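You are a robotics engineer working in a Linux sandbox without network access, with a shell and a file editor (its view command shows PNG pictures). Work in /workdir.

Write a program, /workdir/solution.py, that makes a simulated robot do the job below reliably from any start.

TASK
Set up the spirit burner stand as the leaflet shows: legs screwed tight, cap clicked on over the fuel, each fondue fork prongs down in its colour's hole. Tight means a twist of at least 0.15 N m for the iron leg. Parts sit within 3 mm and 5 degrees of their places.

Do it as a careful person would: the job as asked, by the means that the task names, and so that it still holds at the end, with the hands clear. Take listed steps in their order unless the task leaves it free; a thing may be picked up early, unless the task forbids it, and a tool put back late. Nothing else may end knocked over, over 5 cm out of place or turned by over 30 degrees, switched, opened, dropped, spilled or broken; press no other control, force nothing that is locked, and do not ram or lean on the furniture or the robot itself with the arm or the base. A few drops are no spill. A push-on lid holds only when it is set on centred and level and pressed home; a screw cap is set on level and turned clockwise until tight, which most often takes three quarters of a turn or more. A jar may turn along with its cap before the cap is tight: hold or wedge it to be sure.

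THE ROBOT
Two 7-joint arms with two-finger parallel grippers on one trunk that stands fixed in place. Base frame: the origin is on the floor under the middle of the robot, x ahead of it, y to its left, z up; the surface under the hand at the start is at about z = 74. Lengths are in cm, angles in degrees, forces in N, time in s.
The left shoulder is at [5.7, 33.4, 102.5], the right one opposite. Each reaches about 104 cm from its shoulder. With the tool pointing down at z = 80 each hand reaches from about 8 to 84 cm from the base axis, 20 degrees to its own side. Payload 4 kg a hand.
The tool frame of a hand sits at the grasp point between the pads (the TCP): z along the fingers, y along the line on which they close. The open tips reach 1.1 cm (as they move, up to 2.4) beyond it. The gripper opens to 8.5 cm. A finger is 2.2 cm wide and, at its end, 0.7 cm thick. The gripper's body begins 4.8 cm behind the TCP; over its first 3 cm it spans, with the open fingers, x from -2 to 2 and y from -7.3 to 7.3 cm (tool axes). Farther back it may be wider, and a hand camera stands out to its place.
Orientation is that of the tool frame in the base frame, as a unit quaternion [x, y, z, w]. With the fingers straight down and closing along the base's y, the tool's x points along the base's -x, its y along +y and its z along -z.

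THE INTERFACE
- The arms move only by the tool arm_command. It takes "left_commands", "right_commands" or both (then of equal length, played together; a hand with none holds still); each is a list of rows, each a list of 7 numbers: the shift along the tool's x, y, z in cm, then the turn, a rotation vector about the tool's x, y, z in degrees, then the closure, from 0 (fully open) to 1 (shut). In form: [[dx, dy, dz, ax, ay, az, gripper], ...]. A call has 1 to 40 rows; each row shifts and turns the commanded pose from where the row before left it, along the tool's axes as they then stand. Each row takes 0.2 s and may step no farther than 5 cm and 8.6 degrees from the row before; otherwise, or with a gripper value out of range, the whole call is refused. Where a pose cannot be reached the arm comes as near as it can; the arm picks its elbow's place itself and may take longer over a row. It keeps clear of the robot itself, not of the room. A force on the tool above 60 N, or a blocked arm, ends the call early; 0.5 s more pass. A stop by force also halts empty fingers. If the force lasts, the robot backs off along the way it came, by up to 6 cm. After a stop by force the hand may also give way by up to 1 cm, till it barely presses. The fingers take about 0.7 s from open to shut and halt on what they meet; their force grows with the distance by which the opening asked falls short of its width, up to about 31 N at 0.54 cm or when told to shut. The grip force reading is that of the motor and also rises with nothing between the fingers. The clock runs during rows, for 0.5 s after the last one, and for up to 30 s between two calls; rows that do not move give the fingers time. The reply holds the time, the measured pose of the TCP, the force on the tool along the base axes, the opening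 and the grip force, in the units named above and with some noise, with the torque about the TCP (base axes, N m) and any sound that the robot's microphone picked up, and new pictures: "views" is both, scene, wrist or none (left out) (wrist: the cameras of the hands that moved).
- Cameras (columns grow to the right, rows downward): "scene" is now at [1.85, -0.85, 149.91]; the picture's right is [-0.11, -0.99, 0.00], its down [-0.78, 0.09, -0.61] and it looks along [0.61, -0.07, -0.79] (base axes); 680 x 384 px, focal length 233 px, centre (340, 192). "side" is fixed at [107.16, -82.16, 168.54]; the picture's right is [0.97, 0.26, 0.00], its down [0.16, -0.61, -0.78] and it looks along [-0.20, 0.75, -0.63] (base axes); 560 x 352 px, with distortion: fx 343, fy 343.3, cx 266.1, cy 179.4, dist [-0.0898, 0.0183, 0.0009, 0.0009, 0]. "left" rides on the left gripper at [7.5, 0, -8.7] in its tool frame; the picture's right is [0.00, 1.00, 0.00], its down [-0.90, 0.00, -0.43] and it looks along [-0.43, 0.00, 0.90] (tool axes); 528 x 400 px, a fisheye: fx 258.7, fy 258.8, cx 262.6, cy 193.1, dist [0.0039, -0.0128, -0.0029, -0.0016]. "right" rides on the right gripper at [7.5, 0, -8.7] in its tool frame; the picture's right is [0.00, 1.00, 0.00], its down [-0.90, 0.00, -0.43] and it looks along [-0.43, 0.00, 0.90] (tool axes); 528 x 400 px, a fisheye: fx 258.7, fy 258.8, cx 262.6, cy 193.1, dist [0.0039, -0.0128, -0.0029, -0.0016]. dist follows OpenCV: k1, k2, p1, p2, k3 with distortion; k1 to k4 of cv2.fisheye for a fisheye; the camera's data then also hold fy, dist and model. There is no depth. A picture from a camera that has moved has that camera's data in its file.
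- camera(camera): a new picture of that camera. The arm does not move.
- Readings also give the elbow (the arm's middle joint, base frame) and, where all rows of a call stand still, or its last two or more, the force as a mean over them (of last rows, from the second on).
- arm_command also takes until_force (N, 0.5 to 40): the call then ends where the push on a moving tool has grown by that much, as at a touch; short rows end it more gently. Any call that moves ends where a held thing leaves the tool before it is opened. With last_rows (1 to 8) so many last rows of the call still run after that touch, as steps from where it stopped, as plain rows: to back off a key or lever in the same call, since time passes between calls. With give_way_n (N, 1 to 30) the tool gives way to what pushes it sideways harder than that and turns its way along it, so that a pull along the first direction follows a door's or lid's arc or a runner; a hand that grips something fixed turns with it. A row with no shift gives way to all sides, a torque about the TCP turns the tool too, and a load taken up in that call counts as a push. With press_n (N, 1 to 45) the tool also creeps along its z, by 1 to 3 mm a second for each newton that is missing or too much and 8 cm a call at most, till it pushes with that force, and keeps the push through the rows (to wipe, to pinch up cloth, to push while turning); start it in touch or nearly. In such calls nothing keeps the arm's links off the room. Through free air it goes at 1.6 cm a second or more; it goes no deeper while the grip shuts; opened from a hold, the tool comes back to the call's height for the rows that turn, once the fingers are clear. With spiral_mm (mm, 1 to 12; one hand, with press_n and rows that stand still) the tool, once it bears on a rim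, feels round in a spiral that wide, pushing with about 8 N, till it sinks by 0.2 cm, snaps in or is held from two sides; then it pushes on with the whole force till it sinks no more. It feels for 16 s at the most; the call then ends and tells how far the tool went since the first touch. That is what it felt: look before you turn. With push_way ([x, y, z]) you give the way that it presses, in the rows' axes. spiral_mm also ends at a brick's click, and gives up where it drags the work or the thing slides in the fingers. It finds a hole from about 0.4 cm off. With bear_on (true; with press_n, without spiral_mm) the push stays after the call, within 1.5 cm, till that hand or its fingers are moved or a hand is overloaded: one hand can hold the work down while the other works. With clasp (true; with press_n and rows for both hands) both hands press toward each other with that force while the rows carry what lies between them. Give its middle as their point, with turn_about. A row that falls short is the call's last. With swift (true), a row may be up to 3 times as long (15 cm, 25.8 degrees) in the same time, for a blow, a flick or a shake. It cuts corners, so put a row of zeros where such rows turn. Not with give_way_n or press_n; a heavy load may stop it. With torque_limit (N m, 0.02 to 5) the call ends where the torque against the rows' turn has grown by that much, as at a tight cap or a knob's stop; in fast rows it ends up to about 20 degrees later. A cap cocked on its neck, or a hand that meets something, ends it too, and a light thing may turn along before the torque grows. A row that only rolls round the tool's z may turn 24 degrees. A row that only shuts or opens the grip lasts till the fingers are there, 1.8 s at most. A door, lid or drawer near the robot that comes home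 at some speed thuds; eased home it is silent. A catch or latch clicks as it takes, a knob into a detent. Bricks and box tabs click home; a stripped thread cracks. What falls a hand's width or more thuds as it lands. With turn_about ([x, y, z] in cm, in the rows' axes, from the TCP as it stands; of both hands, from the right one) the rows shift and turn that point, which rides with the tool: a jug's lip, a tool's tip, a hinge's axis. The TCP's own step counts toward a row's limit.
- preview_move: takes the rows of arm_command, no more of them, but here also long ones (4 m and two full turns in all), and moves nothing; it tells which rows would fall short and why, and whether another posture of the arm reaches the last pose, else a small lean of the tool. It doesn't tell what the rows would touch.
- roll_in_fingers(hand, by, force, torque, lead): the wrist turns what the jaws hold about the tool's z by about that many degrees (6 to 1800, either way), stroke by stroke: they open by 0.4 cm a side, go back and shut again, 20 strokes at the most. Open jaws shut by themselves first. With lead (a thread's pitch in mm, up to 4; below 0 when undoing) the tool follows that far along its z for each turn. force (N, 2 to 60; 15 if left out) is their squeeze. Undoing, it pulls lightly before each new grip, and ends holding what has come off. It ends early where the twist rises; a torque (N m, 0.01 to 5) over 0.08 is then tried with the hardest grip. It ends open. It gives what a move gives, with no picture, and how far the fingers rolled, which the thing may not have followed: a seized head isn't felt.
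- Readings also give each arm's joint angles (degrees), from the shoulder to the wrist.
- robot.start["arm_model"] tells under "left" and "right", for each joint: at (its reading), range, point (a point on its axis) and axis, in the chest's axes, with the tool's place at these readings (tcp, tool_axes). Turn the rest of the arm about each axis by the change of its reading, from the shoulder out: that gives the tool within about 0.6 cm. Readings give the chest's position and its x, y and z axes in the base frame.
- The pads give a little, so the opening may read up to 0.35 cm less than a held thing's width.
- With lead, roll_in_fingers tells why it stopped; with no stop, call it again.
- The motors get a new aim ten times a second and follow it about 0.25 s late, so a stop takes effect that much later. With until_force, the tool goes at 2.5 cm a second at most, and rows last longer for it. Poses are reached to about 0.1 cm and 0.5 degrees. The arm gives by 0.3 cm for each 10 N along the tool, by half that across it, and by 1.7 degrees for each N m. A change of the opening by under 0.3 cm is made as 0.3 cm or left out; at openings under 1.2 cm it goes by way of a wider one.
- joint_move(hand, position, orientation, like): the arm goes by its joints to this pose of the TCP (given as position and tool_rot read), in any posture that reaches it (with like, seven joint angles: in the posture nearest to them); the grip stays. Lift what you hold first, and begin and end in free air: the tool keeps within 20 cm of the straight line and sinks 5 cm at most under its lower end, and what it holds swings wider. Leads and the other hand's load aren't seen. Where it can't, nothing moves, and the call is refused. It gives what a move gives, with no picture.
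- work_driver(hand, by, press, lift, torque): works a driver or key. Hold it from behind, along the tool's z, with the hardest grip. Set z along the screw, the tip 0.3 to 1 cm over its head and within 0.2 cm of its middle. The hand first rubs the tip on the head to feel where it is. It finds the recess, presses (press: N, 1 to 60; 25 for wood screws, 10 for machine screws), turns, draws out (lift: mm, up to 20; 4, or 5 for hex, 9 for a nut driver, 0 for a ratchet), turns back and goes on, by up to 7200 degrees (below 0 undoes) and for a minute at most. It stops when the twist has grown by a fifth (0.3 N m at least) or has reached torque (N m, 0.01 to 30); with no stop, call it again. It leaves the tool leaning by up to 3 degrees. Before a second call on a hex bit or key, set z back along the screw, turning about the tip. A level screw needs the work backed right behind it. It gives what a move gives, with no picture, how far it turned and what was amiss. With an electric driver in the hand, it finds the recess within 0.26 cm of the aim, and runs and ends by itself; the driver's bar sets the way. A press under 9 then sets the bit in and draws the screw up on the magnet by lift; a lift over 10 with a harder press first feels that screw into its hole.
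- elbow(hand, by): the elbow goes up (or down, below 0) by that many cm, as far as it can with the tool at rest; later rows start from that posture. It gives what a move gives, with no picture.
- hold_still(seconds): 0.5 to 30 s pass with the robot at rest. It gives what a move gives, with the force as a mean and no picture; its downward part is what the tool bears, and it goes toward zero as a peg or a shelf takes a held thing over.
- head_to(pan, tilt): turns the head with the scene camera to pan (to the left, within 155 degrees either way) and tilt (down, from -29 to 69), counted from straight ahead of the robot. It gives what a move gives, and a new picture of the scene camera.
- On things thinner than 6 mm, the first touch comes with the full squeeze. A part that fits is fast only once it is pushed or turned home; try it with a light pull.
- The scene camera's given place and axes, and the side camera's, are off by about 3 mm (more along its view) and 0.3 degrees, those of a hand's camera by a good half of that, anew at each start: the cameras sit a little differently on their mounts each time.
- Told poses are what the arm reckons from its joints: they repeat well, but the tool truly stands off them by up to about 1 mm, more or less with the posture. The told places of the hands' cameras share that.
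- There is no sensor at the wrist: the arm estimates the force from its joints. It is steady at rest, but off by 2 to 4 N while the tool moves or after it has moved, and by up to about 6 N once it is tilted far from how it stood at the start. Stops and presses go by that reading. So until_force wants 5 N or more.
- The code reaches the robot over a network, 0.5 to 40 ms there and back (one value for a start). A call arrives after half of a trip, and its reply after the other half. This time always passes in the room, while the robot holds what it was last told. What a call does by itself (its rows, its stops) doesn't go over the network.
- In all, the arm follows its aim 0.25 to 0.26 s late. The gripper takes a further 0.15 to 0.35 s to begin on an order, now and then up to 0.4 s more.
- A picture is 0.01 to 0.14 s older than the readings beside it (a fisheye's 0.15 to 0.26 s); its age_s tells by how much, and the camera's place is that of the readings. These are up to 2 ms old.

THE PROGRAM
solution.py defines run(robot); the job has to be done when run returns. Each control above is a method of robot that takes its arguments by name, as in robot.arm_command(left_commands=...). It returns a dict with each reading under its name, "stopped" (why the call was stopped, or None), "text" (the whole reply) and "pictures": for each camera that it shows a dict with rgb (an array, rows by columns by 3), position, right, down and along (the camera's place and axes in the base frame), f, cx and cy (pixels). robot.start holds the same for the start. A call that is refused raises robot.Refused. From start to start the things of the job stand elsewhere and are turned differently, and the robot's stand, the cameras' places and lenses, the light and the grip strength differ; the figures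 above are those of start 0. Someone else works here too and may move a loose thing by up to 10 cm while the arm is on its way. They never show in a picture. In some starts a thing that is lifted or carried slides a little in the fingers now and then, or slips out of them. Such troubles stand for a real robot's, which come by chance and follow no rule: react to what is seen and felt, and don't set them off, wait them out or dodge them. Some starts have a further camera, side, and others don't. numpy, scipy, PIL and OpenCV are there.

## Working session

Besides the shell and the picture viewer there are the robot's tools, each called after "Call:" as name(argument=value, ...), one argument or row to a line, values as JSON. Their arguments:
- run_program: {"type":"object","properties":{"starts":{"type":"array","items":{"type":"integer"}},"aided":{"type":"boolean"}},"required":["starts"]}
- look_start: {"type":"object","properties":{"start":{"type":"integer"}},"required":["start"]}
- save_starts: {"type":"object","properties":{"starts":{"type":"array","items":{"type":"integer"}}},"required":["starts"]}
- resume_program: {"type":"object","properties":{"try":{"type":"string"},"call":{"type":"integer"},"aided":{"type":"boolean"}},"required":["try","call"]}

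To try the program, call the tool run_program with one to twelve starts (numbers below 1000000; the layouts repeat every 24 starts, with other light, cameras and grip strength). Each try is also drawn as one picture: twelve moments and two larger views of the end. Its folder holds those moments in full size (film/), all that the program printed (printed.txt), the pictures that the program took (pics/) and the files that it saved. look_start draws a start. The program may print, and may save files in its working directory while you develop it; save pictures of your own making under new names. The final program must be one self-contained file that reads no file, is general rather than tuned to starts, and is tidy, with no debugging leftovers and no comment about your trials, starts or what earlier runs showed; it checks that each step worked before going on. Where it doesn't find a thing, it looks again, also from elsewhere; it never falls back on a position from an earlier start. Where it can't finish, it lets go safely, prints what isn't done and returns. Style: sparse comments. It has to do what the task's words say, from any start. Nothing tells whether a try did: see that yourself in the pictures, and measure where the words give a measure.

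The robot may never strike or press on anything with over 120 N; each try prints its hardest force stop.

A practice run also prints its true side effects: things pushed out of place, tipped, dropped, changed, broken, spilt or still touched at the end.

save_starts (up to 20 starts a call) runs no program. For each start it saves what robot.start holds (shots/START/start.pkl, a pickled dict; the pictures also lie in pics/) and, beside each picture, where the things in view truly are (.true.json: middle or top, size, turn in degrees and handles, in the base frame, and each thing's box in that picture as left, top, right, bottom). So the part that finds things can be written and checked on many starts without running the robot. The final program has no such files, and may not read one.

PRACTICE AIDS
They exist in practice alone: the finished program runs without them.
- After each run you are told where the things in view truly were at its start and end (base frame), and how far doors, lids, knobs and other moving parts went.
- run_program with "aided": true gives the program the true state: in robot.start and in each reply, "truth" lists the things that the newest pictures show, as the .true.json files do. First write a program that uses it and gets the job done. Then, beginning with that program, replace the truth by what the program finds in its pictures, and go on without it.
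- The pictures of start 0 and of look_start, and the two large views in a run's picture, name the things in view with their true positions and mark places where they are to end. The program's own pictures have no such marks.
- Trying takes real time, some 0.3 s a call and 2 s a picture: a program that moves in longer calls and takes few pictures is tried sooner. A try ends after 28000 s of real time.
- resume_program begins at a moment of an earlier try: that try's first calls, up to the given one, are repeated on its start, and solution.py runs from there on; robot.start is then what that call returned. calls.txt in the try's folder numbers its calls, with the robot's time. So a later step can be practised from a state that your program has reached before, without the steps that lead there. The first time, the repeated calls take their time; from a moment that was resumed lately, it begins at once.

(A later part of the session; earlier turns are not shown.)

```bash
cd /workdir && cat src/e_parts.py
```

```text
BLUISH, REDDISH, ORANGE = vec(-1, 0, 1), vec(1, -1.25, 0), vec(1, -0.5, -1)
TINTS = {"red": vec(0.6, -1, 0), "yellow": vec(0.3, 0.4, -1), "green": vec(-1, 1, 0), "blue": vec(-1, 0, 1)}


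def lying(p, yaw):
    return Pose(p, turn(UP, yaw) @ turn(Y, 90))


def pinch(point, yaw, tilt, width, floor):
    """The tool pose whose fingers close over the point and reach down to the floor height."""
    lean = np.sin(np.radians(tilt))
    tips = at_height(point, floor + 1.1 * abs(lean)) + 0.9 * lean * heading(yaw)
    return Pose(tips, tool_axes(yaw, tilt)).back(finger_tip(width))


def lying_grasps(point, yaw, width, depth, fine):
    """Grasps across a part whose top points to yaw; the fine ones lean so that it can be stood up."""
    return [(pinch(point, yaw + 180 * side, tilt * (2 * side - 1), width, point[2] - depth), abs(tilt - 40 * fine) / 30)
            for tilt in ((45, 35, 25) if fine else range(-45, 46, 15)) for side in (0, 1)]


class Hold:
    """Grips, in a part's frame, on a place of this width; the fingers open to gape around it."""

    def __init__(self, pose, width, gape, grasps):
        self.width, self.gape = width, gape
        self.grips = [pose.inverse() @ tool for tool, _ in grasps]
        self.costs = np.array([cost for _, cost in grasps])


class Thing:
    """Something on the table. Its origin is the middle of its foot; symmetry is a turn that leaves it the same."""
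    solids, looks, symmetry = (), (), 360
    pivot, slant, slack = vec(0, 0, 0), 8, vec(0.8, 0.8, 0, 0, 0, 6)

    def __init__(self, name):
        self.name, self.pose, self.home = name, None, None
        self.sure, self.upset = False, False
        self.hints, self.refuted, self.spoilt = [], [], []
        self.skin = np.concatenate([solid.skin() for solid in self.solids])
        self.middle = (self.skin.min(0) + self.skin.max(0)) / 2
        self.radius = norm(self.skin - self.middle).max()

    @property
    def centre(self):
        return self.pose @ self.middle

    def look_for(self, pose):
        return min(self.looks, key=lambda look: abs(look.stance.z[2] - pose.z[2]))

    def alike(self, a, b):
        """Whether two roughly found poses agree."""
        look = self.look_for(a)
        pivot, level = look.stance.inverse() @ look.pivot, look.stance.R[0]
        turned = wrap(bearing(a.R @ level) - bearing(b.R @ level), look.period)
        return norm(a @ pivot - b @ pivot) < 3 and abs(turned) < 20 and abs(a.z[2] - b.z[2]) < 0.5

    def is_at(self, pose):
        return self.pose is not None and self.alike(pose, self.pose)

    def turned_right(self, pose, view):
        return pose

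    def nearest(self, pose):
        """The same place, unrolled if it lies, else turned as near to the known pose as the symmetry allows."""
        if abs(pose.z[2]) < 0.7:
            return Pose(pose.p, turn(UP, bearing(pose.z)) @ turn(Y, between(pose.z, UP)))
        if self.pose.z[2] * np.sign(pose.z[2]) < 0.7:
            return pose
        return pose @ flat([0, 0, 0], self.symmetry * round((pose.inverse() @ self.pose).yaw / self.symmetry))

    def holds(self, pose, fine):
        """A fine hold is one that serves to fit the part, any other only to move it."""
        pose = self.levelled(pose)
        return [Hold(pose, self.width, self.gape, self.grasps(pose, fine))]

    def levelled(self, pose):
        return pose.about(pose @ self.pivot, align(pose.z, pose.z * (UP if abs(pose.z[2]) > 0.7 else [1, 1, 0])))


class Board(Thing):
    """Its origin lies under the burner's seat, its x points to the fork block."""
    plate = Solid([-9.93, -9.45, 0], [17.45, 9.45, 2], bevel=0.15)
    block = Solid([12.5, -8.2, 2], [16.5, 8.2, 7])
    seat = drum(3.05, 2, 2.7)
    studs = 6.4 * heading(vec(90, 210, 330)) + 2 * UP
    solids = (plate, block, seat, *(drum(0.235, 2, 2.8, stud[:2]) for stud in studs))
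    holes = {colour: vec(14.5, 4 * i - 6, 7.05) for i, colour in enumerate(TINTS)}
    width, gape, play, pivot = 6.1, 8.4, 2.0, vec(5, 0, 2)
    discs = [patch(colour, around(0.8, 7, 6, hole[:2])) for colour, hole in holes.items()]
    border = [patch("cork", lattice([-9.1, -5, 0, 5], [-8.6, 8.6], [2])),
              patch("wood", np.r_[lattice([-9, -4, 1, 6], [-11.8, 11.8], [1]), lattice([-12.3], [-8, 0, 8], [1])])]
    looks = [Look([patch("cork", np.r_[around(4.5, 2), around(8.3, 2, 20)])], discs[2:] + border, turn=5, step=1.0),
             Look(discs[:1], discs[1:] + 3 * border[:1] + border[1:], pivot=holes["red"], turn=6)]

    def outline(self, eye):
        low = [self.plate.outline(eye, DARK, 1.0), self.seat.outline(eye, (DARK, BLUISH)),
               wall(circle(2.58, 2.7, (DARK, BLUISH), count=48, inward=True), 0.7, eye),
               *(stud.outline(eye, (BRIGHT, BLUISH)) for stud in self.solids[3:])]
        discs = [circle(1.35, 7.05, TINTS[colour], hole[:2], 24) for colour, hole in self.holes.items()]
        holes = [circle(0.47, 7.05, DARK, hole[:2], 12) for hole in self.holes.values()]
        return np.concatenate([unhidden(np.concatenate(low), eye, [self.block]), *discs, *holes])

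    def grasps(self, pose, fine):
        """On the seat, which is so low that leaning fingers must bite with their lower corners."""
        return [(pinch(pose.p + (0.7 * np.sign(tilt) - tilt / 90) * heading(yaw), yaw, tilt, self.width, pose.p[2] + 2.1), abs(tilt) / 30)
                for yaw in range(0, 360, 15) for tilt in (0, 12, -12, 24, -24, 36, -36)]


class Leaflet(Thing):
    """Its origin is the middle of the sheet's lower edge, its x points to the reader."""
    lean = turn(Y, -30)
    sheet, foot = Solid([-0.2, -21, 0], [0.15, 21, 30.5], R=lean), Solid([-19.3, -21, 0], [0, 21, 0.3])
    solids = (sheet, foot, Solid([-19.3, -21, 0], [-7, 21, 12]))
    pivot, slack = vec(-5, 0, 0), vec(2, 2, 0.5, 0.5, 0.5, 6)
    across, high, deep = np.linspace(-18, 18, 7), np.linspace(3, 27, 6), np.linspace(-17, -4, 5)
    looks = [Look([], [rim(lattice([0], across, [0]), lean @ UP), rim(lattice([0], across, [30.5]) @ lean.T, lean @ -UP),
                       rim(lattice([0], [21], high) @ lean.T, -Y), rim(lattice([0], [-21], high) @ lean.T, Y),
                       patch("grey", lattice([0], across, [2, 5, 10]) @ lean.T)], turn=8, step=2.0),
             Look([], [rim(lattice([-19.3], across, [0]), X), rim(lattice(deep, [21], [0]), -Y), rim(lattice(deep, [-21], [0]), Y),
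                       rim(lattice(deep, [21], [0]), -Y, 14), rim(lattice(deep, [-21], [0]), Y, 14), patch("card", [-19, 0, 0], -X),
                       *(patch("ground", lattice(np.linspace(-18, 6, 7), [side], [0])) for side in (-24, 24))], turn=8, step=2.0)]

    def outline(self, eye):
        return np.r_[self.sheet.outline(eye, (BRIGHT, BLUISH), 1.5), unhidden(self.foot.outline(eye, (DARK, BLUISH), 1), eye, [self.sheet])]


class Rest(Thing):
    solids = (Solid([-8.5, -8.5, 0], [8.5, 8.5, 1.55]),)
    looks = [Look([patch("pine", np.r_[around(3, 0.6, 8), around(6, 0.6)])],
                  [patch("pine", lattice([-7, -3.5, 0, 3.5, 7], [-8, -4.2, 0, 4.2, 8], [0.6])),
                   patch("wood", np.r_[lattice([-10, 10], [-8, -4.2, 0, 4.2, 8], [0.3]),
                                       lattice([-8, -4, 0, 4, 8], [-10, 10], [0.3])])], period=90, step=1.0)]


class Part(Thing):
    """A thing to be fitted. Steady and sliding say how far it may shift and turn between the fingers."""
    symmetry, play, tolerance = 0.1, 1.6, 0.4
    steady, sliding = vec(0.015, 0.05, 0.1, 0.2, 0.15, 0.2), vec(0.15, 0.1, 0.8, 0.5, 8, 0.5)

    def laid(self, spot):
        """The poses in which it may be put down at a spot on the table."""
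        return self.stood(spot)

    def stood(self, spot):
        return [flat(spot, yaw) for yaw in range(0, 360, 30)]

    def dropped(self):
        self.sure = False

    def trued(self, pose, view, pads):
        return pose

    def places(self, goal):
        return [goal @ flat([0, 0, 0], yaw) for yaw in range(0, 360, max(15, self.symmetry))]


class Round(Part):
    """A drum. If it falls over, it is righted by quarter turns."""
    grip_floor, slant = 0.3, 30

    @property
    def height(self):
        return 2 * self.middle[2]

    @property
    def looks(self):
        """Upright and, once it has been dropped, as a blob on its side or on its head."""
        looks = [self.upright]
        for stance in (lying([0, 0, TABLE + self.width / 2], 0), Pose([0, 0, TABLE + self.height], DOWN)) * self.upset:
            inside, outside = (stance.inverse() @ (stance @ self.middle + around(radius, 0)) for radius in (0.9, 4.4))
            looks.append(Look([patch(self.paint, inside), patch("ground", outside)], stance=stance, pivot=self.middle))
        return looks

    def outline(self, eye):
        """The drum, with what shows on the face that is toward the eye."""
        body, z = self.solids[0], np.clip(eye[2], 0, self.height)
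        rim = circle(body.half[0], z, self.tones, count=54)
        face = [rim[facing(rim, eye) > 0], *self.marks(eye)] if abs(eye[2] - z) > 0.15 * norm(eye) else []
        return np.concatenate([body.outline(eye, self.tones), *face])

    def fills(self, pose, painted):
        """Whether it is upright or its paint shows within its outline."""
        pixels = painted.view.project(pose @ (0.3 * self.middle + 0.7 * self.skin))
        seen = painted.view.sees(pixels)
        return pose.z[2] > 0.7 or painted.shown(self.paint, pixels) @ seen > 0.4 * seen.sum()

    def propped(self, point):
        """Slanting poses in which it touches the table under a point."""
        turns = [turn(UP, yaw) @ turn(Y, tilt) for tilt in (20, 35, 50, 65, 115, 130, 145, 160) for yaw in range(0, 360, 20)]
        return [Pose(at_height(point - R @ self.middle, TABLE - (self.skin @ R[2]).min()), R) for R in turns]

    def dropped(self):
        self.sure, self.upset, self.pose = False, True, flat(at_height(self.centre, TABLE))
        self.hints = [self.pose]

    def laid(self, spot):
        if self.pose.z[2] > 0.7:
            return self.stood(spot)
        rolls = range(0, 360, 30) if self.pose.z[2] < -0.7 else [0]
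        return [lying(spot + self.width / 2 * UP, yaw) @ flat([0, 0, 0], roll) for yaw in range(0, 360, 30) for roll in rolls]

    def holds(self, pose, fine):
        """On its side it can also be moved by its faces."""
        if fine or abs(pose.z[2]) > 0.7:
            return super().holds(pose, fine)
        pose = self.levelled(pose)
        middle, yaw = pose @ self.middle, bearing(pose.z)
        grasps = [(pinch(middle, yaw + side, tilt, self.height, middle[2] - 1.2), 1 + abs(tilt) / 30)
                  for tilt in range(-45, 46, 15) for side in (90, -90)]
        return [*super().holds(pose, fine), Hold(pose, self.height, self.height + 2.2, grasps)]

    def grasps(self, pose, fine):
        if pose.z[2] < -0.7:
            return [(pinch(pose.p, pose.yaw + yaw, tilt, self.width, pose.p[2] - self.height + 0.3), 0)
                    for yaw in range(0, 360, 30) for tilt in (45, -45)]
        if pose.z[2] < 0.7:
            return lying_grasps(pose @ (1.7 * UP), bearing(pose.z), self.width, 1.4, fine)
        tilts = (0, 12, -12) if fine else (0, 12, -12, 24, -24, 36, -36, 45, -45)
        floor = pose.p[2] + (self.grip_floor if fine else 0.3)
        return [(pinch(pose.p, yaw, tilt, self.width, floor), abs(tilt) / (8 if fine else 30))
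                for yaw in range(0, 360, 15) for tilt in tilts]


class Cup(Round):
    solids, paint, tones = (drum(2.5, 0, 2.35),), "copper", (REDDISH, BRIGHT, DARK)
    width, gape, grip_floor, pivot = 4.9, 7.2, 0.95, 2 * UP
    upright = Look([patch("copper", np.r_[around(2, 2.4), around(1, 2.4, 6)]), patch("ground", around(4.3, 1.2, 16))])

    def marks(self, eye):
        return [circle(2.16, 2.35, self.tones, count=48)] if eye[2] > 0 else []

    def fills(self, pose, painted):
        """The empty seat has much the same outline."""
        copper = painted.agreement(self.upright.keys[:1], pose.p[None], pose.R[None])[0]
        return copper > 0.22 if pose.z[2] > 0.7 else super().fills(pose, painted)


class Tin(Round):
    solids, paint, tones = (drum(2.05, 0, 2.8),), "steel", (BLUISH, BRIGHT, DARK)
    width, gape, grip_floor, pivot = 4.1, 6.4, 1.5, 2.8 * UP
    upright = Look([patch("gel", np.r_[around(1.4, 2.8), around(0.6, 2.8, 4)]), patch("ground", around(4, 2, 16))])
    gel = circle(1.85, 2.8, BLUISH, count=84)

    def marks(self, eye):
        return [self.gel] if eye[2] > 0 else []

    def outline(self, eye):
        """Its wall mirrors the table, so the gel alone serves where it shows well."""
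        return self.gel if eye[2] - self.height > 0.6 * norm(eye[:2]) else super().outline(eye)


class Cap(Round):
    solids, paint, tones = (drum(2.85, 0, 2.2),), "steel", (BLUISH, BRIGHT, DARK)
    width, gape, pivot = 5.7, 7.8, 2.2 * UP
    upright = Look([patch("grey", around(2.3, 2.2, 16)), patch("hole", around(0.25, 2.2, 3)), patch("ground", around(4.4, 1.4, 16))])

    def marks(self, eye):
        if eye[2] < 0:
            return [circle(2.55, 0, self.tones, count=48)]
        return [wall(circle(0.755, 2.2, self.tones, count=24, inward=True), 0.27, eye)]


class Ring(Part):
    solids = (drum(7.8, 0, 0.82), drum(5.6, 0.82, 1.5))
    width, gape, symmetry = 4.05, 6.2, 120
    steady, sliding = vec(0.05, 0.1, 0.1, 1.5, 0.5, 0.5), vec(0.3, 0.15, 0.5, 6, 6, 3)
    holes = Board.studs - 1.18 * UP
    looks = [Look([patch("iron", np.r_[around(7.2, 1, 24), around(4.5, 1, 16)]), patch("ground", around(2.3, 0.5)),
                   patch("ground", around(9, 0.5, 24))], step=1.0)]

    def outline(self, eye):
        found = [self.solids[0].outline(eye, (DARK, BLUISH), 0.5),
                 wall(circle(3.75, 0.82, (DARK, BLUISH), count=48, inward=True), 0.82, eye)]
        for hole in self.holes:
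            rim, slope = circle(0.42, 0.82, (DARK, BLUISH), hole[:2], 20, True), (eye - hole) / (eye - hole)[2]
            found.append(wall(rim, 0.82, eye)[np.abs(rim[:, 6:8] @ slope[:2]) >= slope[:2] @ slope[:2]])
        return np.concatenate(found)

    def turned_right(self, pose, view):
        """The pose turned so that its holes lie where they show."""
        pixels = [view.project(pose @ around(radius, 0.6, 360)) for radius in (6.4, 5.75, 7.1)]
        hole, inner, outer = (view.sample(view.rgb, ring) for ring in pixels)
        odd = np.minimum(norm(hole - inner), norm(hole - outer)) * np.all([view.sees(ring) for ring in pixels], 0)
        odd = np.sqrt(ndimage.gaussian_filter1d(odd, 2, mode="wrap")).reshape(3, 120).sum(0)
        return pose @ flat([0, 0, 0], wrap(np.argmax(odd) - 90, 120))

    def grasps(self, pose, fine):
        """Across the flat, with one of the holes under the camera."""
        found = []
        for hole, side, off, tilt in itertools.product((90, 210, 330), (1, -1), (60, 45, 75, 30), (0, 12, -12, 24, -24)):
            way = pose.yaw + hole + side * off
            tool = pinch(pose.p + 5.78 * heading(way), way + 90 * side, tilt, self.width, pose.p[2] + 0.12)
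            found.append((tool, abs(tilt) / (8 if fine else 30) + abs(off - 60) / 40))
        return found


class Pot(Part):
    """Its x points along the handle."""
    solids = (drum(6.42, 0, 6.2), Solid([6, -1.2, 3.7], [13.4, 1.2, 6.8]))
    width, gape, symmetry, pivot = 0.55, 3.4, 360, 6 * UP
    steady, sliding = vec(0.05, 0.1, 0.1, 2, 0.5, 1), vec(0.3, 0.15, 0.6, 6, 8, 4)
    looks = [Look([patch("orange", around(6.17, 6.2, 24)), patch("cream", np.r_[around(5, 6.2), around(2.5, 6.2, 6)]),
                   patch("orange", around(6.3, 4, 24), around(1, -0.25, 24))],
                  [patch("orange", lattice([9, 10, 11, 12, 12.8], [-0.6, 0.6], [5.4]))], turn=8, step=0.8)]

    def outline(self, eye):
        root, end = vec(7.5, 0, 4.83), vec(12.8, 0, 5.5)
        aside = unit(np.cross(end - root, eye - root))
        handle = np.concatenate([segment(root + 0.98 * out, end + 1.19 * out, out, ORANGE, 0.3) for out in (aside, -aside)])
        rim = circle(6.4, 6.18, ORANGE, count=90)
        return np.r_[circle(5.92, 6.18, vec(-0.6, 0.5, 0.5), count=90), unhidden(handle, eye, self.solids[:1]),
                     rim[(facing(rim, eye) < -0.05) & (rim[:, 0] < 6)]]

    def grasps(self, pose, fine):
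        """On the rim, best with the handle in the camera's sight."""
        found = []
        for way, side, tilt in itertools.product(range(60, 301, 15), (1, -1), (0, 12, -12, 24, -24)):
            tool = pinch(pose @ (6.15 * heading(way)), pose.yaw + way + 90 * side, tilt, self.width, pose.p[2] + 3.8)
            found.append((tool, abs(tilt) / (10 if fine else 30) + (0 if 50 < side * wrap(way) < 125 else 1.5)))
        return found


class Leg(Part):
    solids = (drum(1.24, 0, 1.2), drum(0.56, 1.2, 5), drum(1.25, 5, 6.85), drum(0.7, 6.85, 8.5), drum(0.3, 8.5, 9.4))
    shape = Lathe((1.24, 0), (1.24, 0.95), (0.555, 1.57), (0.555, 4.98), (1.05, 4.98), (1.24, 5.2), (1.24, 6.6),
                  (1.0, 6.85), (0.555, 6.85), (0.7, 8.48), (0.31, 8.48), (0.31, 9.18), (0.1, 9.4))
    width, gape, collar, pivot, slant = 2.48, 4.8, 5.95, 4.7 * UP, 30
    looks = [Look([patch("brass", around(0.6, collar, 4))],
                  [patch("iron", lattice([0], [-0.7, 0, 0.7], [0.6])), patch("iron", lattice([0], [0], [2, 3, 4.1, 8])),
                   patch("ground", np.r_[lattice([0], [-2, 2], [2.6, 3.8, 9]), lattice([0], [0], [-1.8, 10.8])])],
                  lying([0, 0, TABLE + 1.25], 0), (0, 0, collar)),
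             Look([patch("brass", around(1, 6.4, 8)), patch("iron", around(0.8, 0.8, 6)),
                   patch("iron", lattice([0], [0], [2, 3, 4, 8, 8.7])), patch("ground", around(3.2, 0, 12))])]
    glint = Look([patch("brass", np.r_[around(1, 0), around(0.5, 0, 6)])], stance=flat([0, 0, TABLE + 4]), step=0.4)

    def outline(self, eye):
        edges, behind = self.shape.outline(eye, DARK)
        brass, on_brass = (np.abs(z - 5.92) < 0.95 for z in (edges[:, 2], behind))
        edges[brass, 9:] = np.tile([0.2, 0, -1], 3)
        return edges[(behind < 0) | on_brass & ~brass]

    def spun(self, pose):
        return pose.about(pose @ (self.collar * UP), turn(UP, 180))

    def laid(self, spot):
        return [lying(spot + 1.25 * UP - 5 * heading(yaw), yaw) @ flat([0, 0, 0], roll)
                for yaw in range(0, 360, 30) for roll in (0, 24, -24)]

    def holds(self, pose, fine):
        """A lying leg can also be taken by its stem, with the hand leaning across it."""
        if fine or pose.z[2] > 0.7:
            return super().holds(pose, fine)
        pose = self.levelled(pose)
        stem, grasps = pose @ (3.3 * UP), []
        for roll, tilt, side in itertools.product((0, 14, -14, 21, -21, 27, -27, 31, -31), (0, 18, -18), (0, 180)):
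            R = turn(pose.z, roll) @ tool_axes(bearing(pose.z) + side, tilt)
            beyond = (1.1 - np.abs(R[2, :2]) @ [1.1, 1.8]) / -R[2, 2]
            if beyond > -0.05:
                grasps.append((Pose(stem, R).back(finger_tip(1.1) - beyond), 1 + (roll / 15) ** 2 + abs(tilt) / 9))
        return [*super().holds(pose, fine), Hold(pose, 1.1, 2.1, grasps)]

    def grasps(self, pose, fine):
        collar = pose @ (self.collar * UP)
        if pose.z[2] > 0.7:
            return [(Pose(collar, tool_axes(yaw, tilt)).back(1.4), abs(tilt) / 30)
                    for yaw in range(0, 360, 15) for tilt in ((0,) if fine else (0, 15, -15, 30, -30, 45, -45))]
        return lying_grasps(collar, bearing(pose.z), self.width, 1.1, fine)


class Fork(Part):
    """Its origin is between the points of the prongs, its z runs to the handle."""
    handle = Solid([-0.55, -0.55, 13], [0.55, 0.55, 22], bevel=0.1)
    solids = (handle, Solid([-0.2, -0.4, 0], [0.2, 0.4, 13]))
    width, gape, play, tolerance = 1.1, 3.0, 1.1, 2.5
    pivot, sliding = 17.5 * UP, vec(0.06, 0.1, 0.8, 0.5, 0.5, 0.5)

    def __init__(self, colour):
        super().__init__(colour + " fork")
        self.colour = colour
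        self.looks = [Look([patch(colour, [0, 0, 17.5])],
                           [patch(colour, lattice([0], [0], np.linspace(13.4, 21.6, 9))),
                            patch("ground", np.r_[lattice([0], [-1.5, 1.5], [14, 17.5, 21]), lattice([0], [0], [23.2])])],
                           lying([0, 0, TABLE + 0.55], 0), self.pivot, 180, 6, 0.5)]

    def outline(self, eye):
        shaft = unhidden(wire(2.8 * UP, 12.6 * UP, 0.42, eye), eye, [self.handle])
        handle = self.handle.outline(eye, TINTS[self.colour], 0.25)
        ends = handle[np.abs(handle[:, 5]) < 0.5]
        return np.r_[handle, ends, ends, shaft]

    def spun(self, pose, degrees=180):
        return pose.about(pose @ self.pivot, turn(pose.R[:, 0], degrees))

    def shaft(self, pose, view):
        """How plainly a shaft shows at about its place."""
        trials = [self.spun(pose, off) for off in range(-6, 7)]
        return max(np.median(edge_profiles(view, wire(3 * UP, 12 * UP, 0.42, trial.inverse() @ view.pose.p),
                                           trial, 2)[3], 0).max() for trial in trials)

    def turned_right(self, pose, view):
        """The lying pose or its reverse: as the fork is known to point or, if it is not, as its shaft shows."""
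        known = self.sure and not self.stands
        return max((pose, self.spun(pose)), key=lambda trial: trial.z @ self.pose.z if known else self.shaft(trial, view))

    def in_view(self, pose, view):
        return view.sees(view.project(pose @ [[0, 0, -0.3], [0, 0, 2.3]])).all()

    def is_reversed(self, pose, view):
        return self.in_view(pose, view) and self.prongs(pose, view)[1] + 3 * self.shaft(pose, view) < 0.5

    def prongs(self, pose, view):
        """The point, in the fork's frame, between the points of the prongs as they show, and how plainly they do."""
        ys, zs = np.arange(-30, 31) * 0.025, np.arange(-120, 220) * 0.05
        pixels = view.project(pose @ lattice([0], ys, zs)).reshape(len(ys), len(zs), 2)
        strip = ndimage.gaussian_filter(view.sample(view.rgb, pixels), (1, 1.5, 0))

        def contrast(odd, colour):
            return np.tanh(10 * np.maximum(odd, 0) / (colour.mean(2) + 25)) * view.sees(pixels)[24:37]

        def line(at):
            left, middle, right = (strip[24 + at + k:37 + at + k] for k in (-9, 0, 9))
            return contrast(np.minimum(norm(middle - left), norm(middle - right)) - norm(left - right) / 3, middle)

        def mean(shown, first, last):
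            return np.mean([np.roll(shown, -k, 1) for k in range(first, last)], 0)

        pair, gap = (np.sqrt(line(-12) * line(12)) + line(-12) + line(12)) / 3, strip[24:37]
        ends = mean(pair, -2, 10) - mean(pair, -14, -2) + mean(pair, 34, 46) - mean(pair, 49, 61)
        crotch = contrast(norm(mean(gap, 43, 46) - mean(gap, 47, 50)) / 4, gap)
        score = mean(pair, -2, 46) + 0.3 * ends + 0.2 * crotch
        likely = score - 0.8 * np.tanh((zs / 1.5) ** 2)
        near = np.exp(30 * (likely - likely.max()))
        i, j = ndimage.center_of_mass(near * (near > 0.1))
        return vec(0, ys[24] + 0.025 * i, zs[0] + 0.05 * j), score[round(i), round(j)]

    def trued(self, pose, view, pads):
        """The pose swung about the pads so that the prongs lie where they show."""
        seen, plain = self.prongs(pose, view)
        if plain < 0.6 or not self.in_view(pose, view):
            return pose
        eye, arm = view.pose.p, pose.p - pads.p
        ray = unit(pose @ seen - eye)
        nearest = eye + ray * (ray @ (pads.p - eye)) - pads.p
        return pose.about(pads.p, align(arm, nearest + ray * np.sqrt(max(arm @ arm - nearest @ nearest, 0))))

    @property
    def stands(self):
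        return self.pose.z[2] > 0.7

    @property
    def slant(self):
        return 45 if self.stands else 8

    def laid(self, spot):
        return [lying(spot + 0.55 * UP - 13 * heading(yaw), yaw) for yaw in range(0, 360, 30)]

    def stood(self, spot):
        return []

    def grasps(self, pose, fine):
        """A fine one leans toward the prongs, so that they stay in the camera's sight."""
        point, yaw = pose @ (15.8 * UP), bearing(pose.z)
        if fine:
            floor = max(point[2] - 1.1, TABLE + 0.1)
            return [(pinch(point, yaw, -tilt, self.width, floor), abs(tilt - 45) / 15) for tilt in (50, 45, 40)]
        return [(pinch(point, yaw + side, tilt, self.width, point[2] - 0.42), abs(tilt) / 30)
                for tilt in range(-45, 46, 15) for side in (0, 180)]


class World:
    def __init__(self):
        self.board, self.leaflet, self.rest = Board("board"), Leaflet("leaflet"), Rest("fork rest")
        self.cup, self.tin, self.cap = Cup("burner cup"), Tin("fuel tin"), Cap("burner cap")
        self.legs = [Leg(f"leg {number}") for number in (1, 2, 3)]
        self.ring, self.pot = Ring("pot ring"), Pot("caquelon")
        self.forks = [Fork(colour) for colour in Board.holes]
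        self.parts = [self.cup, self.tin, self.cap, *self.legs, self.ring, self.pot, *self.forks]
        self.things = [self.board, self.leaflet, self.rest, *self.parts]
        self.low, self.high = vec(14, -90), vec(112, 90)
        self.cluttered = []

    def known(self, skip=()):
        return [thing for thing in self.things if thing.pose is not None and thing not in skip]

    def put(self, thing, pose):
        """Sets a thing's pose; the fitted parts go along with the board."""
        thing.pose = pose
        if thing.home is not None:
            thing.home = self.board.pose.inverse() @ pose
        for part in self.parts:
            if thing is self.board and part.home is not None:
                part.pose = pose @ part.home

    def on_table(self, points, margin):
        """Whether each set of points lies that far within the table's edges."""
        return ((points[..., :2] > self.low + margin) & (points[..., :2] < self.high - margin)).all((-1, -2))

    def room(self, points, radii, skip=(), most=4.0):
        """The gap between each set of spheres and the things, up to most."""
        shape = points.shape[:-1]
        points, radii = points.reshape(-1, 3), np.broadcast_to(radii, shape).ravel()
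        gap = np.full(len(points), most)
        low = np.flatnonzero(points[:, 2] - radii < TABLE + 28 + most)
        points, radii = points[low], radii[low]
        if self.leaflet.pose is None and self.leaflet not in skip:
            # Until it is found, the leaflet may stand anywhere.
            gap[low] = np.minimum(most, points[:, 2] - radii - TABLE - self.leaflet.skin[:, 2].max())
        for thing in self.known(skip):
            near = np.flatnonzero(((points - thing.centre) ** 2).sum(1) < (thing.radius + radii + most) ** 2)
            for solid in set(thing.solids) - set(skip) if len(near) else ():
                gap[low[near]] = np.minimum(gap[low[near]], solid.distance(thing.pose, points[near]) - radii[near])
        return gap.reshape(shape).min(-1)

    def in_sight(self, points, eye, skip=()):
        seen = np.ones(len(points), bool)
        for thing in self.known([self.rest, *skip]):
            for solid in thing.solids:
                seen &= ~solid.crossing(thing.pose, points, eye)[0]
        return seen
```

```bash
cd /workdir && cat src/f_plan.py src/g_arm.py
```

```text
SWIVELS = (-30, -5, -55, -80, 20)
TRUNK = (Solid([-25, -17, 0], [9, 17, 165]), drum(7, 0, 109, (6, 33.3)), drum(7, 0, 109, (6, -33.3)))
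PALM = np.array([(0, y, -6.8, 2.3) for y in (-1, 1)]
                + [(x, y, -10.4, 3.3) for x in (-2.7, 1.3) for y in (-1.6, 1.6)]
                + [(x, 0, -10.4, 2.9) for x in (5.5, 8)]
                + [(x, y, -15.2, 3.5) for x in (2, 5) for y in (-2.2, 2.2)]
                + [(0, 0, -15, 5), (0, 0, -19.5, 5.2), (0, 0, -24, 5.5)])
ROUGH_HAND = np.array([(0, 0, -3, 6.5), (2, 0, -12, 9), (0, 0, -22, 7)])


def hand_spheres(opening, load=None):
    """Rows of x, y, z and radius in the tool frame: both fingers, the palm and what is held."""
    half, tip = opening / 2, finger_tip(opening)
    finger = np.array([(x, half + 0.38, tip - z, 0.38) for x in (-0.85, 0, 0.85) for z in (0.28, 1.4, 2.7)]
                      + [(0, half + 0.8, tip - 1.7, 0.7), (0, half + 0.9, tip - 3.1, 0.8),
                         (-0.8, half + 1, tip - 4.8, 1.3), (0.8, half + 1, tip - 4.8, 1.3),
                         (0, half + 2, tip - 5.2, 1.5), (0, half / 2 + 3.3, -6.3, 2.1)])
    held = np.zeros((0, 4)) if load is None else np.c_[load.in_tool @ load.part.skin, 0 * load.part.skin[:, 0]]
    return np.concatenate([finger, finger * [1, -1, 1, 1], PALM, held])


def carried(spheres, p, R):
    return p[..., None, :] + spheres[:, :3] @ np.swapaxes(R, -1, -2)


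class Load:
    def __init__(self, part, in_tool, hold):
        self.part, self.in_tool, self.hold, self.fast = part, in_tool, hold, False
        self.gripped = in_tool

    @property
    def slide(self):
        return norm(self.in_tool @ self.part.pivot - self.gripped @ self.part.pivot)


class Planner:
    """Finds postures and ways for one arm among the things and past the other arm."""

    def __init__(self, hand, chain, world):
        self.chain, self.world = chain, world
        side = 1 if hand == "left" else -1
        self.parked = self.like(Pose([34, 56 * side, 107], tool_axes(100 * side)), vec(0, 0, -30, 0, 0, 90, 0))

    def pose(self, q):
        _, _, p, R = self.chain.forward(q[None])
        return Pose(p[0], R[0])

    def like(self, pose, q):
        """The joint angles for a pose in the same posture as q."""
        return self.chain.inverse(pose.p[None], pose.R[None], q[2], q[5] < 0)[0][0]

    def links(self, q):
        """Spheres along the upper arm, forearm and hand, and the tool's pose."""
        joints, _, p, R = self.chain.forward(q)
        shoulder, elbow, wrist = (joints[:, None, j] for j in (1, 3, 5))
        upper = shoulder + (elbow - shoulder) * vec(0.3, 0.55, 0.8, 1)[:, None]
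        fore = elbow + (wrist - elbow) * vec(0.25, 0.5, 0.75, 1)[:, None]
        radii = np.r_[8, 8, 8, 8.5, 7, 7, 7, 7.5, ROUGH_HAND[:, 3]]
        return np.concatenate([upper, fore, carried(ROUGH_HAND, p, R)], 1), radii, p, R

    def arm_room(self, q, others):
        points, radii, p, R = self.links(q)
        gap = self.world.room(points[:, 2:8], radii[2:8])
        for solid in TRUNK:
            gap = np.minimum(gap, (solid.distance(HERE, points[:, 5:]) - radii[5:]).min(1))
        gap = np.minimum(gap, (points[:, :8, 2] - radii[:8]).min(1) - TABLE - 4)
        own = norm(points[:, 8:, None] - points[:, None, :2]) - radii[8:, None] - radii[:2]
        other = norm(points[:, :, None] - others[:, :3]) - radii[:, None] - others[:, 3]
        return np.min([gap, own.min((1, 2)), other.min((1, 2)) - 1], 0), p, R

    def hand_room(self, p, R, spheres, skip, most=4.0):
        points = carried(spheres, p, R)
        return self.world.room(points, spheres[:, 3], skip, most), (points[..., 2] - spheres[:, 3]).min(-1) - TABLE

    def postures(self, runs, hands, others, near, skip=()):
        """The cost and the first joint angles of the best posture that lasts through each run of poses.

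        Hands gives, for each pose of a run, the hand's spheres and the room that they need.
        """
        p, R = (np.array([[getattr(pose, key) for pose in run] for run in runs]) for key in "pR")
        cost, best = np.full(len(runs), np.inf), np.zeros((len(runs), 7))
        span = norm(p + R @ self.chain.wrist_in_tool - self.chain.points[1])
        live = np.flatnonzero(((span > 25) & (span < 72.7)).all(1))
        tight = np.zeros(len(runs))
        for i, (spheres, need) in enumerate(hands):
            gap, height = self.hand_room(p[live, i], R[live, i], spheres, skip)
            tight[live] = np.maximum(tight[live], 0.6 / (0.3 + np.maximum(gap - need, 0)))
            live = live[(gap >= need) & (height > -0.05)]
        for swivel, flip in itertools.product(SWIVELS if len(live) else (), (False, True)):
            q, exact = self.chain.inverse(p[live].reshape(-1, 3), R[live].reshape(-1, 3, 3), swivel, flip)
            q, exact = q.reshape(len(live), -1, 7), exact.reshape(len(live), -1).all(1)
            margin, bend = self.chain.margin(q).min((1, 2)), np.abs(q[..., 5]).min(1)
            good = np.flatnonzero(exact & (margin > 3) & (bend > 12) & (np.ptp(q, axis=1).max(1) < 45))
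            if not len(good):
                continue
            gap = self.arm_room(q[good].reshape(-1, 7), others)[0].reshape(len(good), -1).min(1)
            price = (12 / margin[good] + 12 / bend[good] + abs(swivel + 30) / 60 + 0.4 * flip + tight[live[good]]
                     + joint_distance(q[good, 0], near) / 200 + np.where(gap > 0.5, 1 / (0.5 + np.abs(gap)), np.inf))
            better = price < cost[live[good]]
            cost[live[good[better]]], best[live[good[better]]] = price[better], q[good[better], 0]
        return cost, best


class Roadmap:
    """Ways between two postures, through postures around them; each link is checked when first needed."""

    def __init__(self, planner, start, goal, opening, load, others):
        self.planner, self.spheres, self.load, self.others = planner, hand_spheres(opening, load), load, others
        self.nodes, self.known = np.array([start, goal]), {}
        self.at_ends, self.ends = self.measures(self.nodes)
        self.wanted = vec(10, 1, 3 if load else 9, self.at_ends[:, 3].min() - 6)

    def measures(self, q):
        """The hand's and the arm's room, the height over the table and how level the load is; the tool's place."""
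        arm_gap, p, R = self.planner.arm_room(q, self.others)
        gap, height = self.planner.hand_room(p, R, self.spheres, [self.load.part] if self.load else [], 10.0)
        lean = np.zeros(len(q))
        if self.load and isinstance(self.load.part, (Round, Ring, Pot)):
            lean = np.degrees(np.arccos(np.clip((R @ self.load.in_tool.z)[:, 2], -1, 1)))
        return np.c_[gap, arm_gap, height, -lean], p

    def room(self, q):
        """The hand's room in each posture, 0 in a bad one; less is asked near the ends."""
        found, p = self.measures(q)
        ramps = self.at_ends + vec(-0.3, -0.3, -0.3, 99) + vec(0.12, 0.05, 0.3, 0) * norm(p[:, None] - self.ends)[..., None]
        enough = found >= np.minimum(self.wanted, ramps.min(1))
        return np.where(enough[:, 0], 10, found[:, 0]) * enough[:, 1:].all(1)

    def add(self, p, R, swivel, flip):
        chain = self.planner.chain
        q, exact = chain.inverse(p, R, swivel, flip)
        q = q[exact & (chain.margin(q).min(1) > 3) & (np.abs(q[:, 5]) > 8) & (np.abs(p[:, 1]) < 64)]
        self.nodes = np.r_[self.nodes, q[self.room(q) > 1] if len(q) else q]

    def add_exits(self, q):
        """Postures above one, and back along its fingers."""
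        pose = self.planner.pose(q)
        p = np.array([pose.back(back).p + up * UP for back in (0, 6, 12) for up in (0, 4, 9, 15, 22, 30)][1:])
        self.add(p, np.broadcast_to(pose.R, (len(p), 3, 3)), q[2], q[5] < 0)

    def scatter(self, count, rng):
        """Postures above and around the straight way between the ends."""
        start, goal = self.nodes[:2]
        a, b = self.planner.pose(start), self.planner.pose(goal)
        part, turned = np.clip(rng.uniform(-0.3, 1.3, count) + rng.normal(0, 0.15, (2, count)), 0, 1)
        wild = (rng.random(count) < 0.6) * rng.random(count)
        p = a.p + part[:, None] * (b.p - a.p) + wild[:, None] * rng.normal(0, 14, (count, 3)) * [1, 1, 0]
        p[:, 2] = np.minimum(p[:, 2] + 34 * rng.random(count) ** 2, 122)
        R = np.where((rng.random(count) < 0.5)[:, None, None],
                     a.R @ Rotation.from_rotvec(turned[:, None] * a.twist_to(b), degrees=True).as_matrix(),
                     self.planner.chain.forward(start + turned[:, None] * (goal - start))[3])
        R = Rotation.from_rotvec((wild ** 2 * rng.uniform(-4, 4, count))[:, None] * UP).as_matrix() @ R
        swivel = start[2] + part * (goal[2] - start[2]) + wild * rng.normal(0, 25, count)
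        self.add(p, R, swivel, np.where(rng.random(count) < part, goal[5], start[5]) < 0)

    def shortest(self, least):
        """The corners of the shortest way with that much room, or None."""
        length = joint_distance(self.nodes[:, None], self.nodes)
        length = 12 + length + length ** 2 / 300
        length[:, self.room(self.nodes) < least] = np.inf
        for (i, j), room in self.known.items():
            length[i, j] = length[j, i] = length[i, j] if room >= least else np.inf
        for _ in range(60):
            before = dijkstra(length, indices=1, return_predecessors=True)[1]
            if before[0] < 0:
                break
            way = [0]
            while way[-1] != 1:
                way.append(before[way[-1]])
            for i, j in zip(way, way[1:]):
                if (i, j) not in self.known:
                    self.known[i, j] = self.room(joint_line(*self.nodes[[i, j]])).min()
                if self.known[i, j] < least:
                    length[i, j] = length[j, i] = np.inf
                    near = joint_distance(self.nodes[:, None], self.nodes[[i, j]]) < 25
                    length[np.ix_(near[:, 0], near[:, 1])] += 5
                    length[np.ix_(near[:, 1], near[:, 0])] += 5
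                    break
            else:
                return self.nodes[way]
        return None

    def tightened(self, way, least):
        for i in [*range(1, len(way) - 1)] * 2:
            direct = joint_line(way[i - 1], way[i + 1])
            pull = direct[np.argmin(joint_distance(direct, way[i]))] - way[i]
            for corner in way[i] + vec(0.7, 0.45, 0.2)[:, None] * pull:
                if self.room(np.r_[joint_line(way[i - 1], corner), joint_line(corner, way[i + 1])]).min() >= least:
                    way[i] = corner
                    break
        return way

    def stops(self, way):
        """Postures along the way, the closer together the less room there is: a long swing strays."""
        found = []
        for q in map(joint_line, way, way[1:]):
            stride = 6 + 5 * np.clip((self.measures(q)[0][:, :3] + [0, 6, 0]).min(1), 0, 10)
            done = np.r_[0, np.cumsum(joint_distance(q[0], q[1]) / stride[1:])]
            parts = np.interp(np.linspace(0, done[-1], int(done[-1]) + 2)[1:], done, np.linspace(0, 1, len(q)))
            found += list(q[0] + parts[:, None] * (q[-1] - q[0]))
        return found

    def route(self, rng, planned=()):
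        """The postures to pass through, those planned if they still serve; none if no way is found."""
        way = [self.nodes[0], *planned]
        if planned and self.room(np.concatenate(list(map(joint_line, way, way[1:])))).min() > 1.2:
            return planned
        self.add_exits(self.nodes[0])
        self.add_exits(self.nodes[1])
        for least, count in ((4, 100), (4, 200), (3, 200), (2, 200), (2, 200), (1.5, 300), (1.2, 300)):
            self.scatter(count, rng)
            way = self.shortest(least)
            if way is not None:
                return self.stops(self.tightened(way, least))
        return []


def joint_distance(a, b):
    return norm((a - b) * [1, 1, 0.6, 0.8, 0.5, 0.6, 0.35])


def joint_line(a, b):
    return np.linspace(a, b, int(joint_distance(a, b) / 1.5) + 3)


class Slipped(Failed):
    pass


class Link:
    """The robot, with its newest readings."""

    def __init__(self, robot):
        self.robot, self.readings, self.sounds = robot, dict(robot.start), []

    def call(self, control, **arguments):
        try:
            reply = getattr(self.robot, control)(**arguments)
        except self.robot.Refused as refusal:
            raise Failed(f"{control} was refused: {refusal}") from None
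        self.readings.update(reply)
        if reply.get("heard"):
            self.sounds.append(str(reply["heard"]))
        return reply


GRIPPER_EDGES = np.concatenate([
    segment(np.multiply(a, mirror), np.multiply(b, mirror), np.multiply(out, mirror), DARK, norm(np.subtract(a, b)) / 5.5)
    for mirror in ((1, 1, 1), (1, -1, 1))
    for a, b, out in (((0.7, -4.26, 1.04), (-0.4, -4.26, 1.04), Y), ((-1.01, -4.26, 0.16), (-1.02, -4.26, -2.05), Y),
                      ((0.86, -5.48, -0.26), (0.78, -5.54, -1.92), -Y), ((1.27, -7.28, -4.52), (1.23, -7.09, -6.33), -Y),
                      ((1.93, -2.75, -5.18), (1.97, -2.27, -5.74), Y), ((1.92, -3.51, -6.04), (1.9, -2.88, -6.79), -Y),
                      ((-1.08, -6.04, -5.06), (-1.1, -5.87, -6.39), Y), ((1.36, -1.31, -5.07), (1.36, -0.79, -5.07), UP),
                      ((1.35, -0.53, -5.12), (1.39, -0.13, -5.25), UP))])


class Arm:
    def __init__(self, hand, link, world):
        start = link.readings
        chest = Pose(start["chest position"], np.array(start["chest axes"]).T)
        self.hand, self.link, self.world = hand, link, world
        self.planner = Planner(hand, Kinematics(start["arm_model"][hand], chest), world)
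        self.other, self.load = None, None
        self.closure = 1 - min(self.opening / 8.5, 1)
        self.mount, self.own_views = MOUNT, []
        self.rng = np.random.default_rng(1)

    def read(self, name):
        return np.array(self.link.readings[f"{self.hand}_{name}"], float)

    @property
    def pose(self):
        return Pose(self.read("position"), Rotation.from_quat(self.read("tool_rot")).as_matrix())

    @property
    def joints(self):
        return self.read("joint angles")

    @property
    def opening(self):
        return float(self.read("opening"))

    @property
    def is_parked(self):
        return joint_distance(self.joints, self.planner.parked) < 15

    def spheres(self, joints=None):
        points, radii, _, _ = self.planner.links((self.joints if joints is None else joints)[None])
        return np.c_[points[0], radii]

    def call(self, control, **arguments):
        reply = self.link.call(control, **arguments)
        if self.load and not self.load.fast:
            part = self.load.part
            if self.opening < 0.6 * self.load.hold.width - 0.1:
                self.load = None
                part.dropped()
                raise Slipped(f"the {part.name} slipped out of the fingers")
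            part.pose = self.pose @ self.load.in_tool
        return reply

    def rows(self, rows, **options):
        rows = [[*map(float, row), float(self.closure)] for row in rows]
        for first in range(0, len(rows), 40):
            reply = self.call("arm_command", **{f"{self.hand}_commands": rows[first:first + 40]}, **options)
            if reply["stopped"]:
                break
        return reply

    def line(self, goal, step=2.0, **options):
        """Moves straight; tells whether it was stopped on the way."""
        start = self.pose
        twist, shift = start.twist_to(goal), goal.p - start.p
        count = int(max(norm(shift) / step, norm(twist) / 6)) + 1
        rows = [[*start.toward(goal, i / count).R.T @ shift / count, *twist / count] for i in range(count)]
        return bool(self.rows(rows, **options)["stopped"])

    def settle(self, goal):
        """Works off what the last move left over; tells whether the tool bears on something."""
        free = self.read("force")
        for _ in range(4):
            if norm(goal.p - self.pose.p) < 0.025 and norm(self.pose.twist_to(goal)) < 0.15:
                break
            self.line(goal)
            if norm(self.read("force") - free) > 9:
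                return True
        return False

    def grip(self, opening):
        self.closure = float(np.clip(1 - opening / 8.5, 0, 1))
        self.rows(np.zeros((2, 6)))

    def release(self, opening):
        self.load = None
        self.grip(opening)

    def travel(self, goal, planned=()):
        """Goes to these joint angles by a free way; where a swing fails, by another."""
        for attempt in range(4):
            if joint_distance(self.joints, goal) < 0.3:
                return
            way = Roadmap(self.planner, self.joints, goal, self.opening, self.load, self.other.spheres()).route(self.rng, planned)
            planned = ()
            try:
                if not way:
                    raise Failed(f"the {self.hand} arm finds no free way")
                for stop in way:
                    for q in np.linspace(self.joints, stop, attempt + 2)[1:]:
                        self.swing(q)
                return
            except Failed as trouble:
                if isinstance(trouble, Slipped) or attempt == 3:
                    raise

    def swing(self, q):
        pose = self.planner.pose(q)
        reply = self.call("joint_move", hand=self.hand, position=pose.p.tolist(), like=q.tolist(),
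                          orientation=Rotation.from_matrix(pose.R).as_quat().tolist())
        if reply["stopped"]:
            raise Failed(f"the {self.hand} arm was stopped: {reply['stopped']}")

    def park(self):
        if not self.is_parked:
            self.travel(self.planner.parked)

    def look(self):
        self.call("hold_still", seconds=0.5)
        picture = self.call("camera", camera=self.hand)["pictures"][self.hand]
        if self.opening > 8.45 and len(self.own_views) < 8:
            self.calibrate(picture)
        return View(picture, self.mount, self.opening)

    def calibrate(self, picture):
        """Finds how the camera sits on the hand from the open gripper's outline."""
        view = View(picture)
        view.pose = MOUNT
        self.own_views.append(view)
        slack = [0.25, 0.25, 0.3, 0.2, 0.2, 0.2]
        fit = Fit(self.own_views, lambda eye: GRIPPER_EDGES, HERE, slack, (18, 10, 5, 3, 2), HERE)
        if fit.score > 0.5:
            self.mount = fit.pose.inverse() @ MOUNT
```

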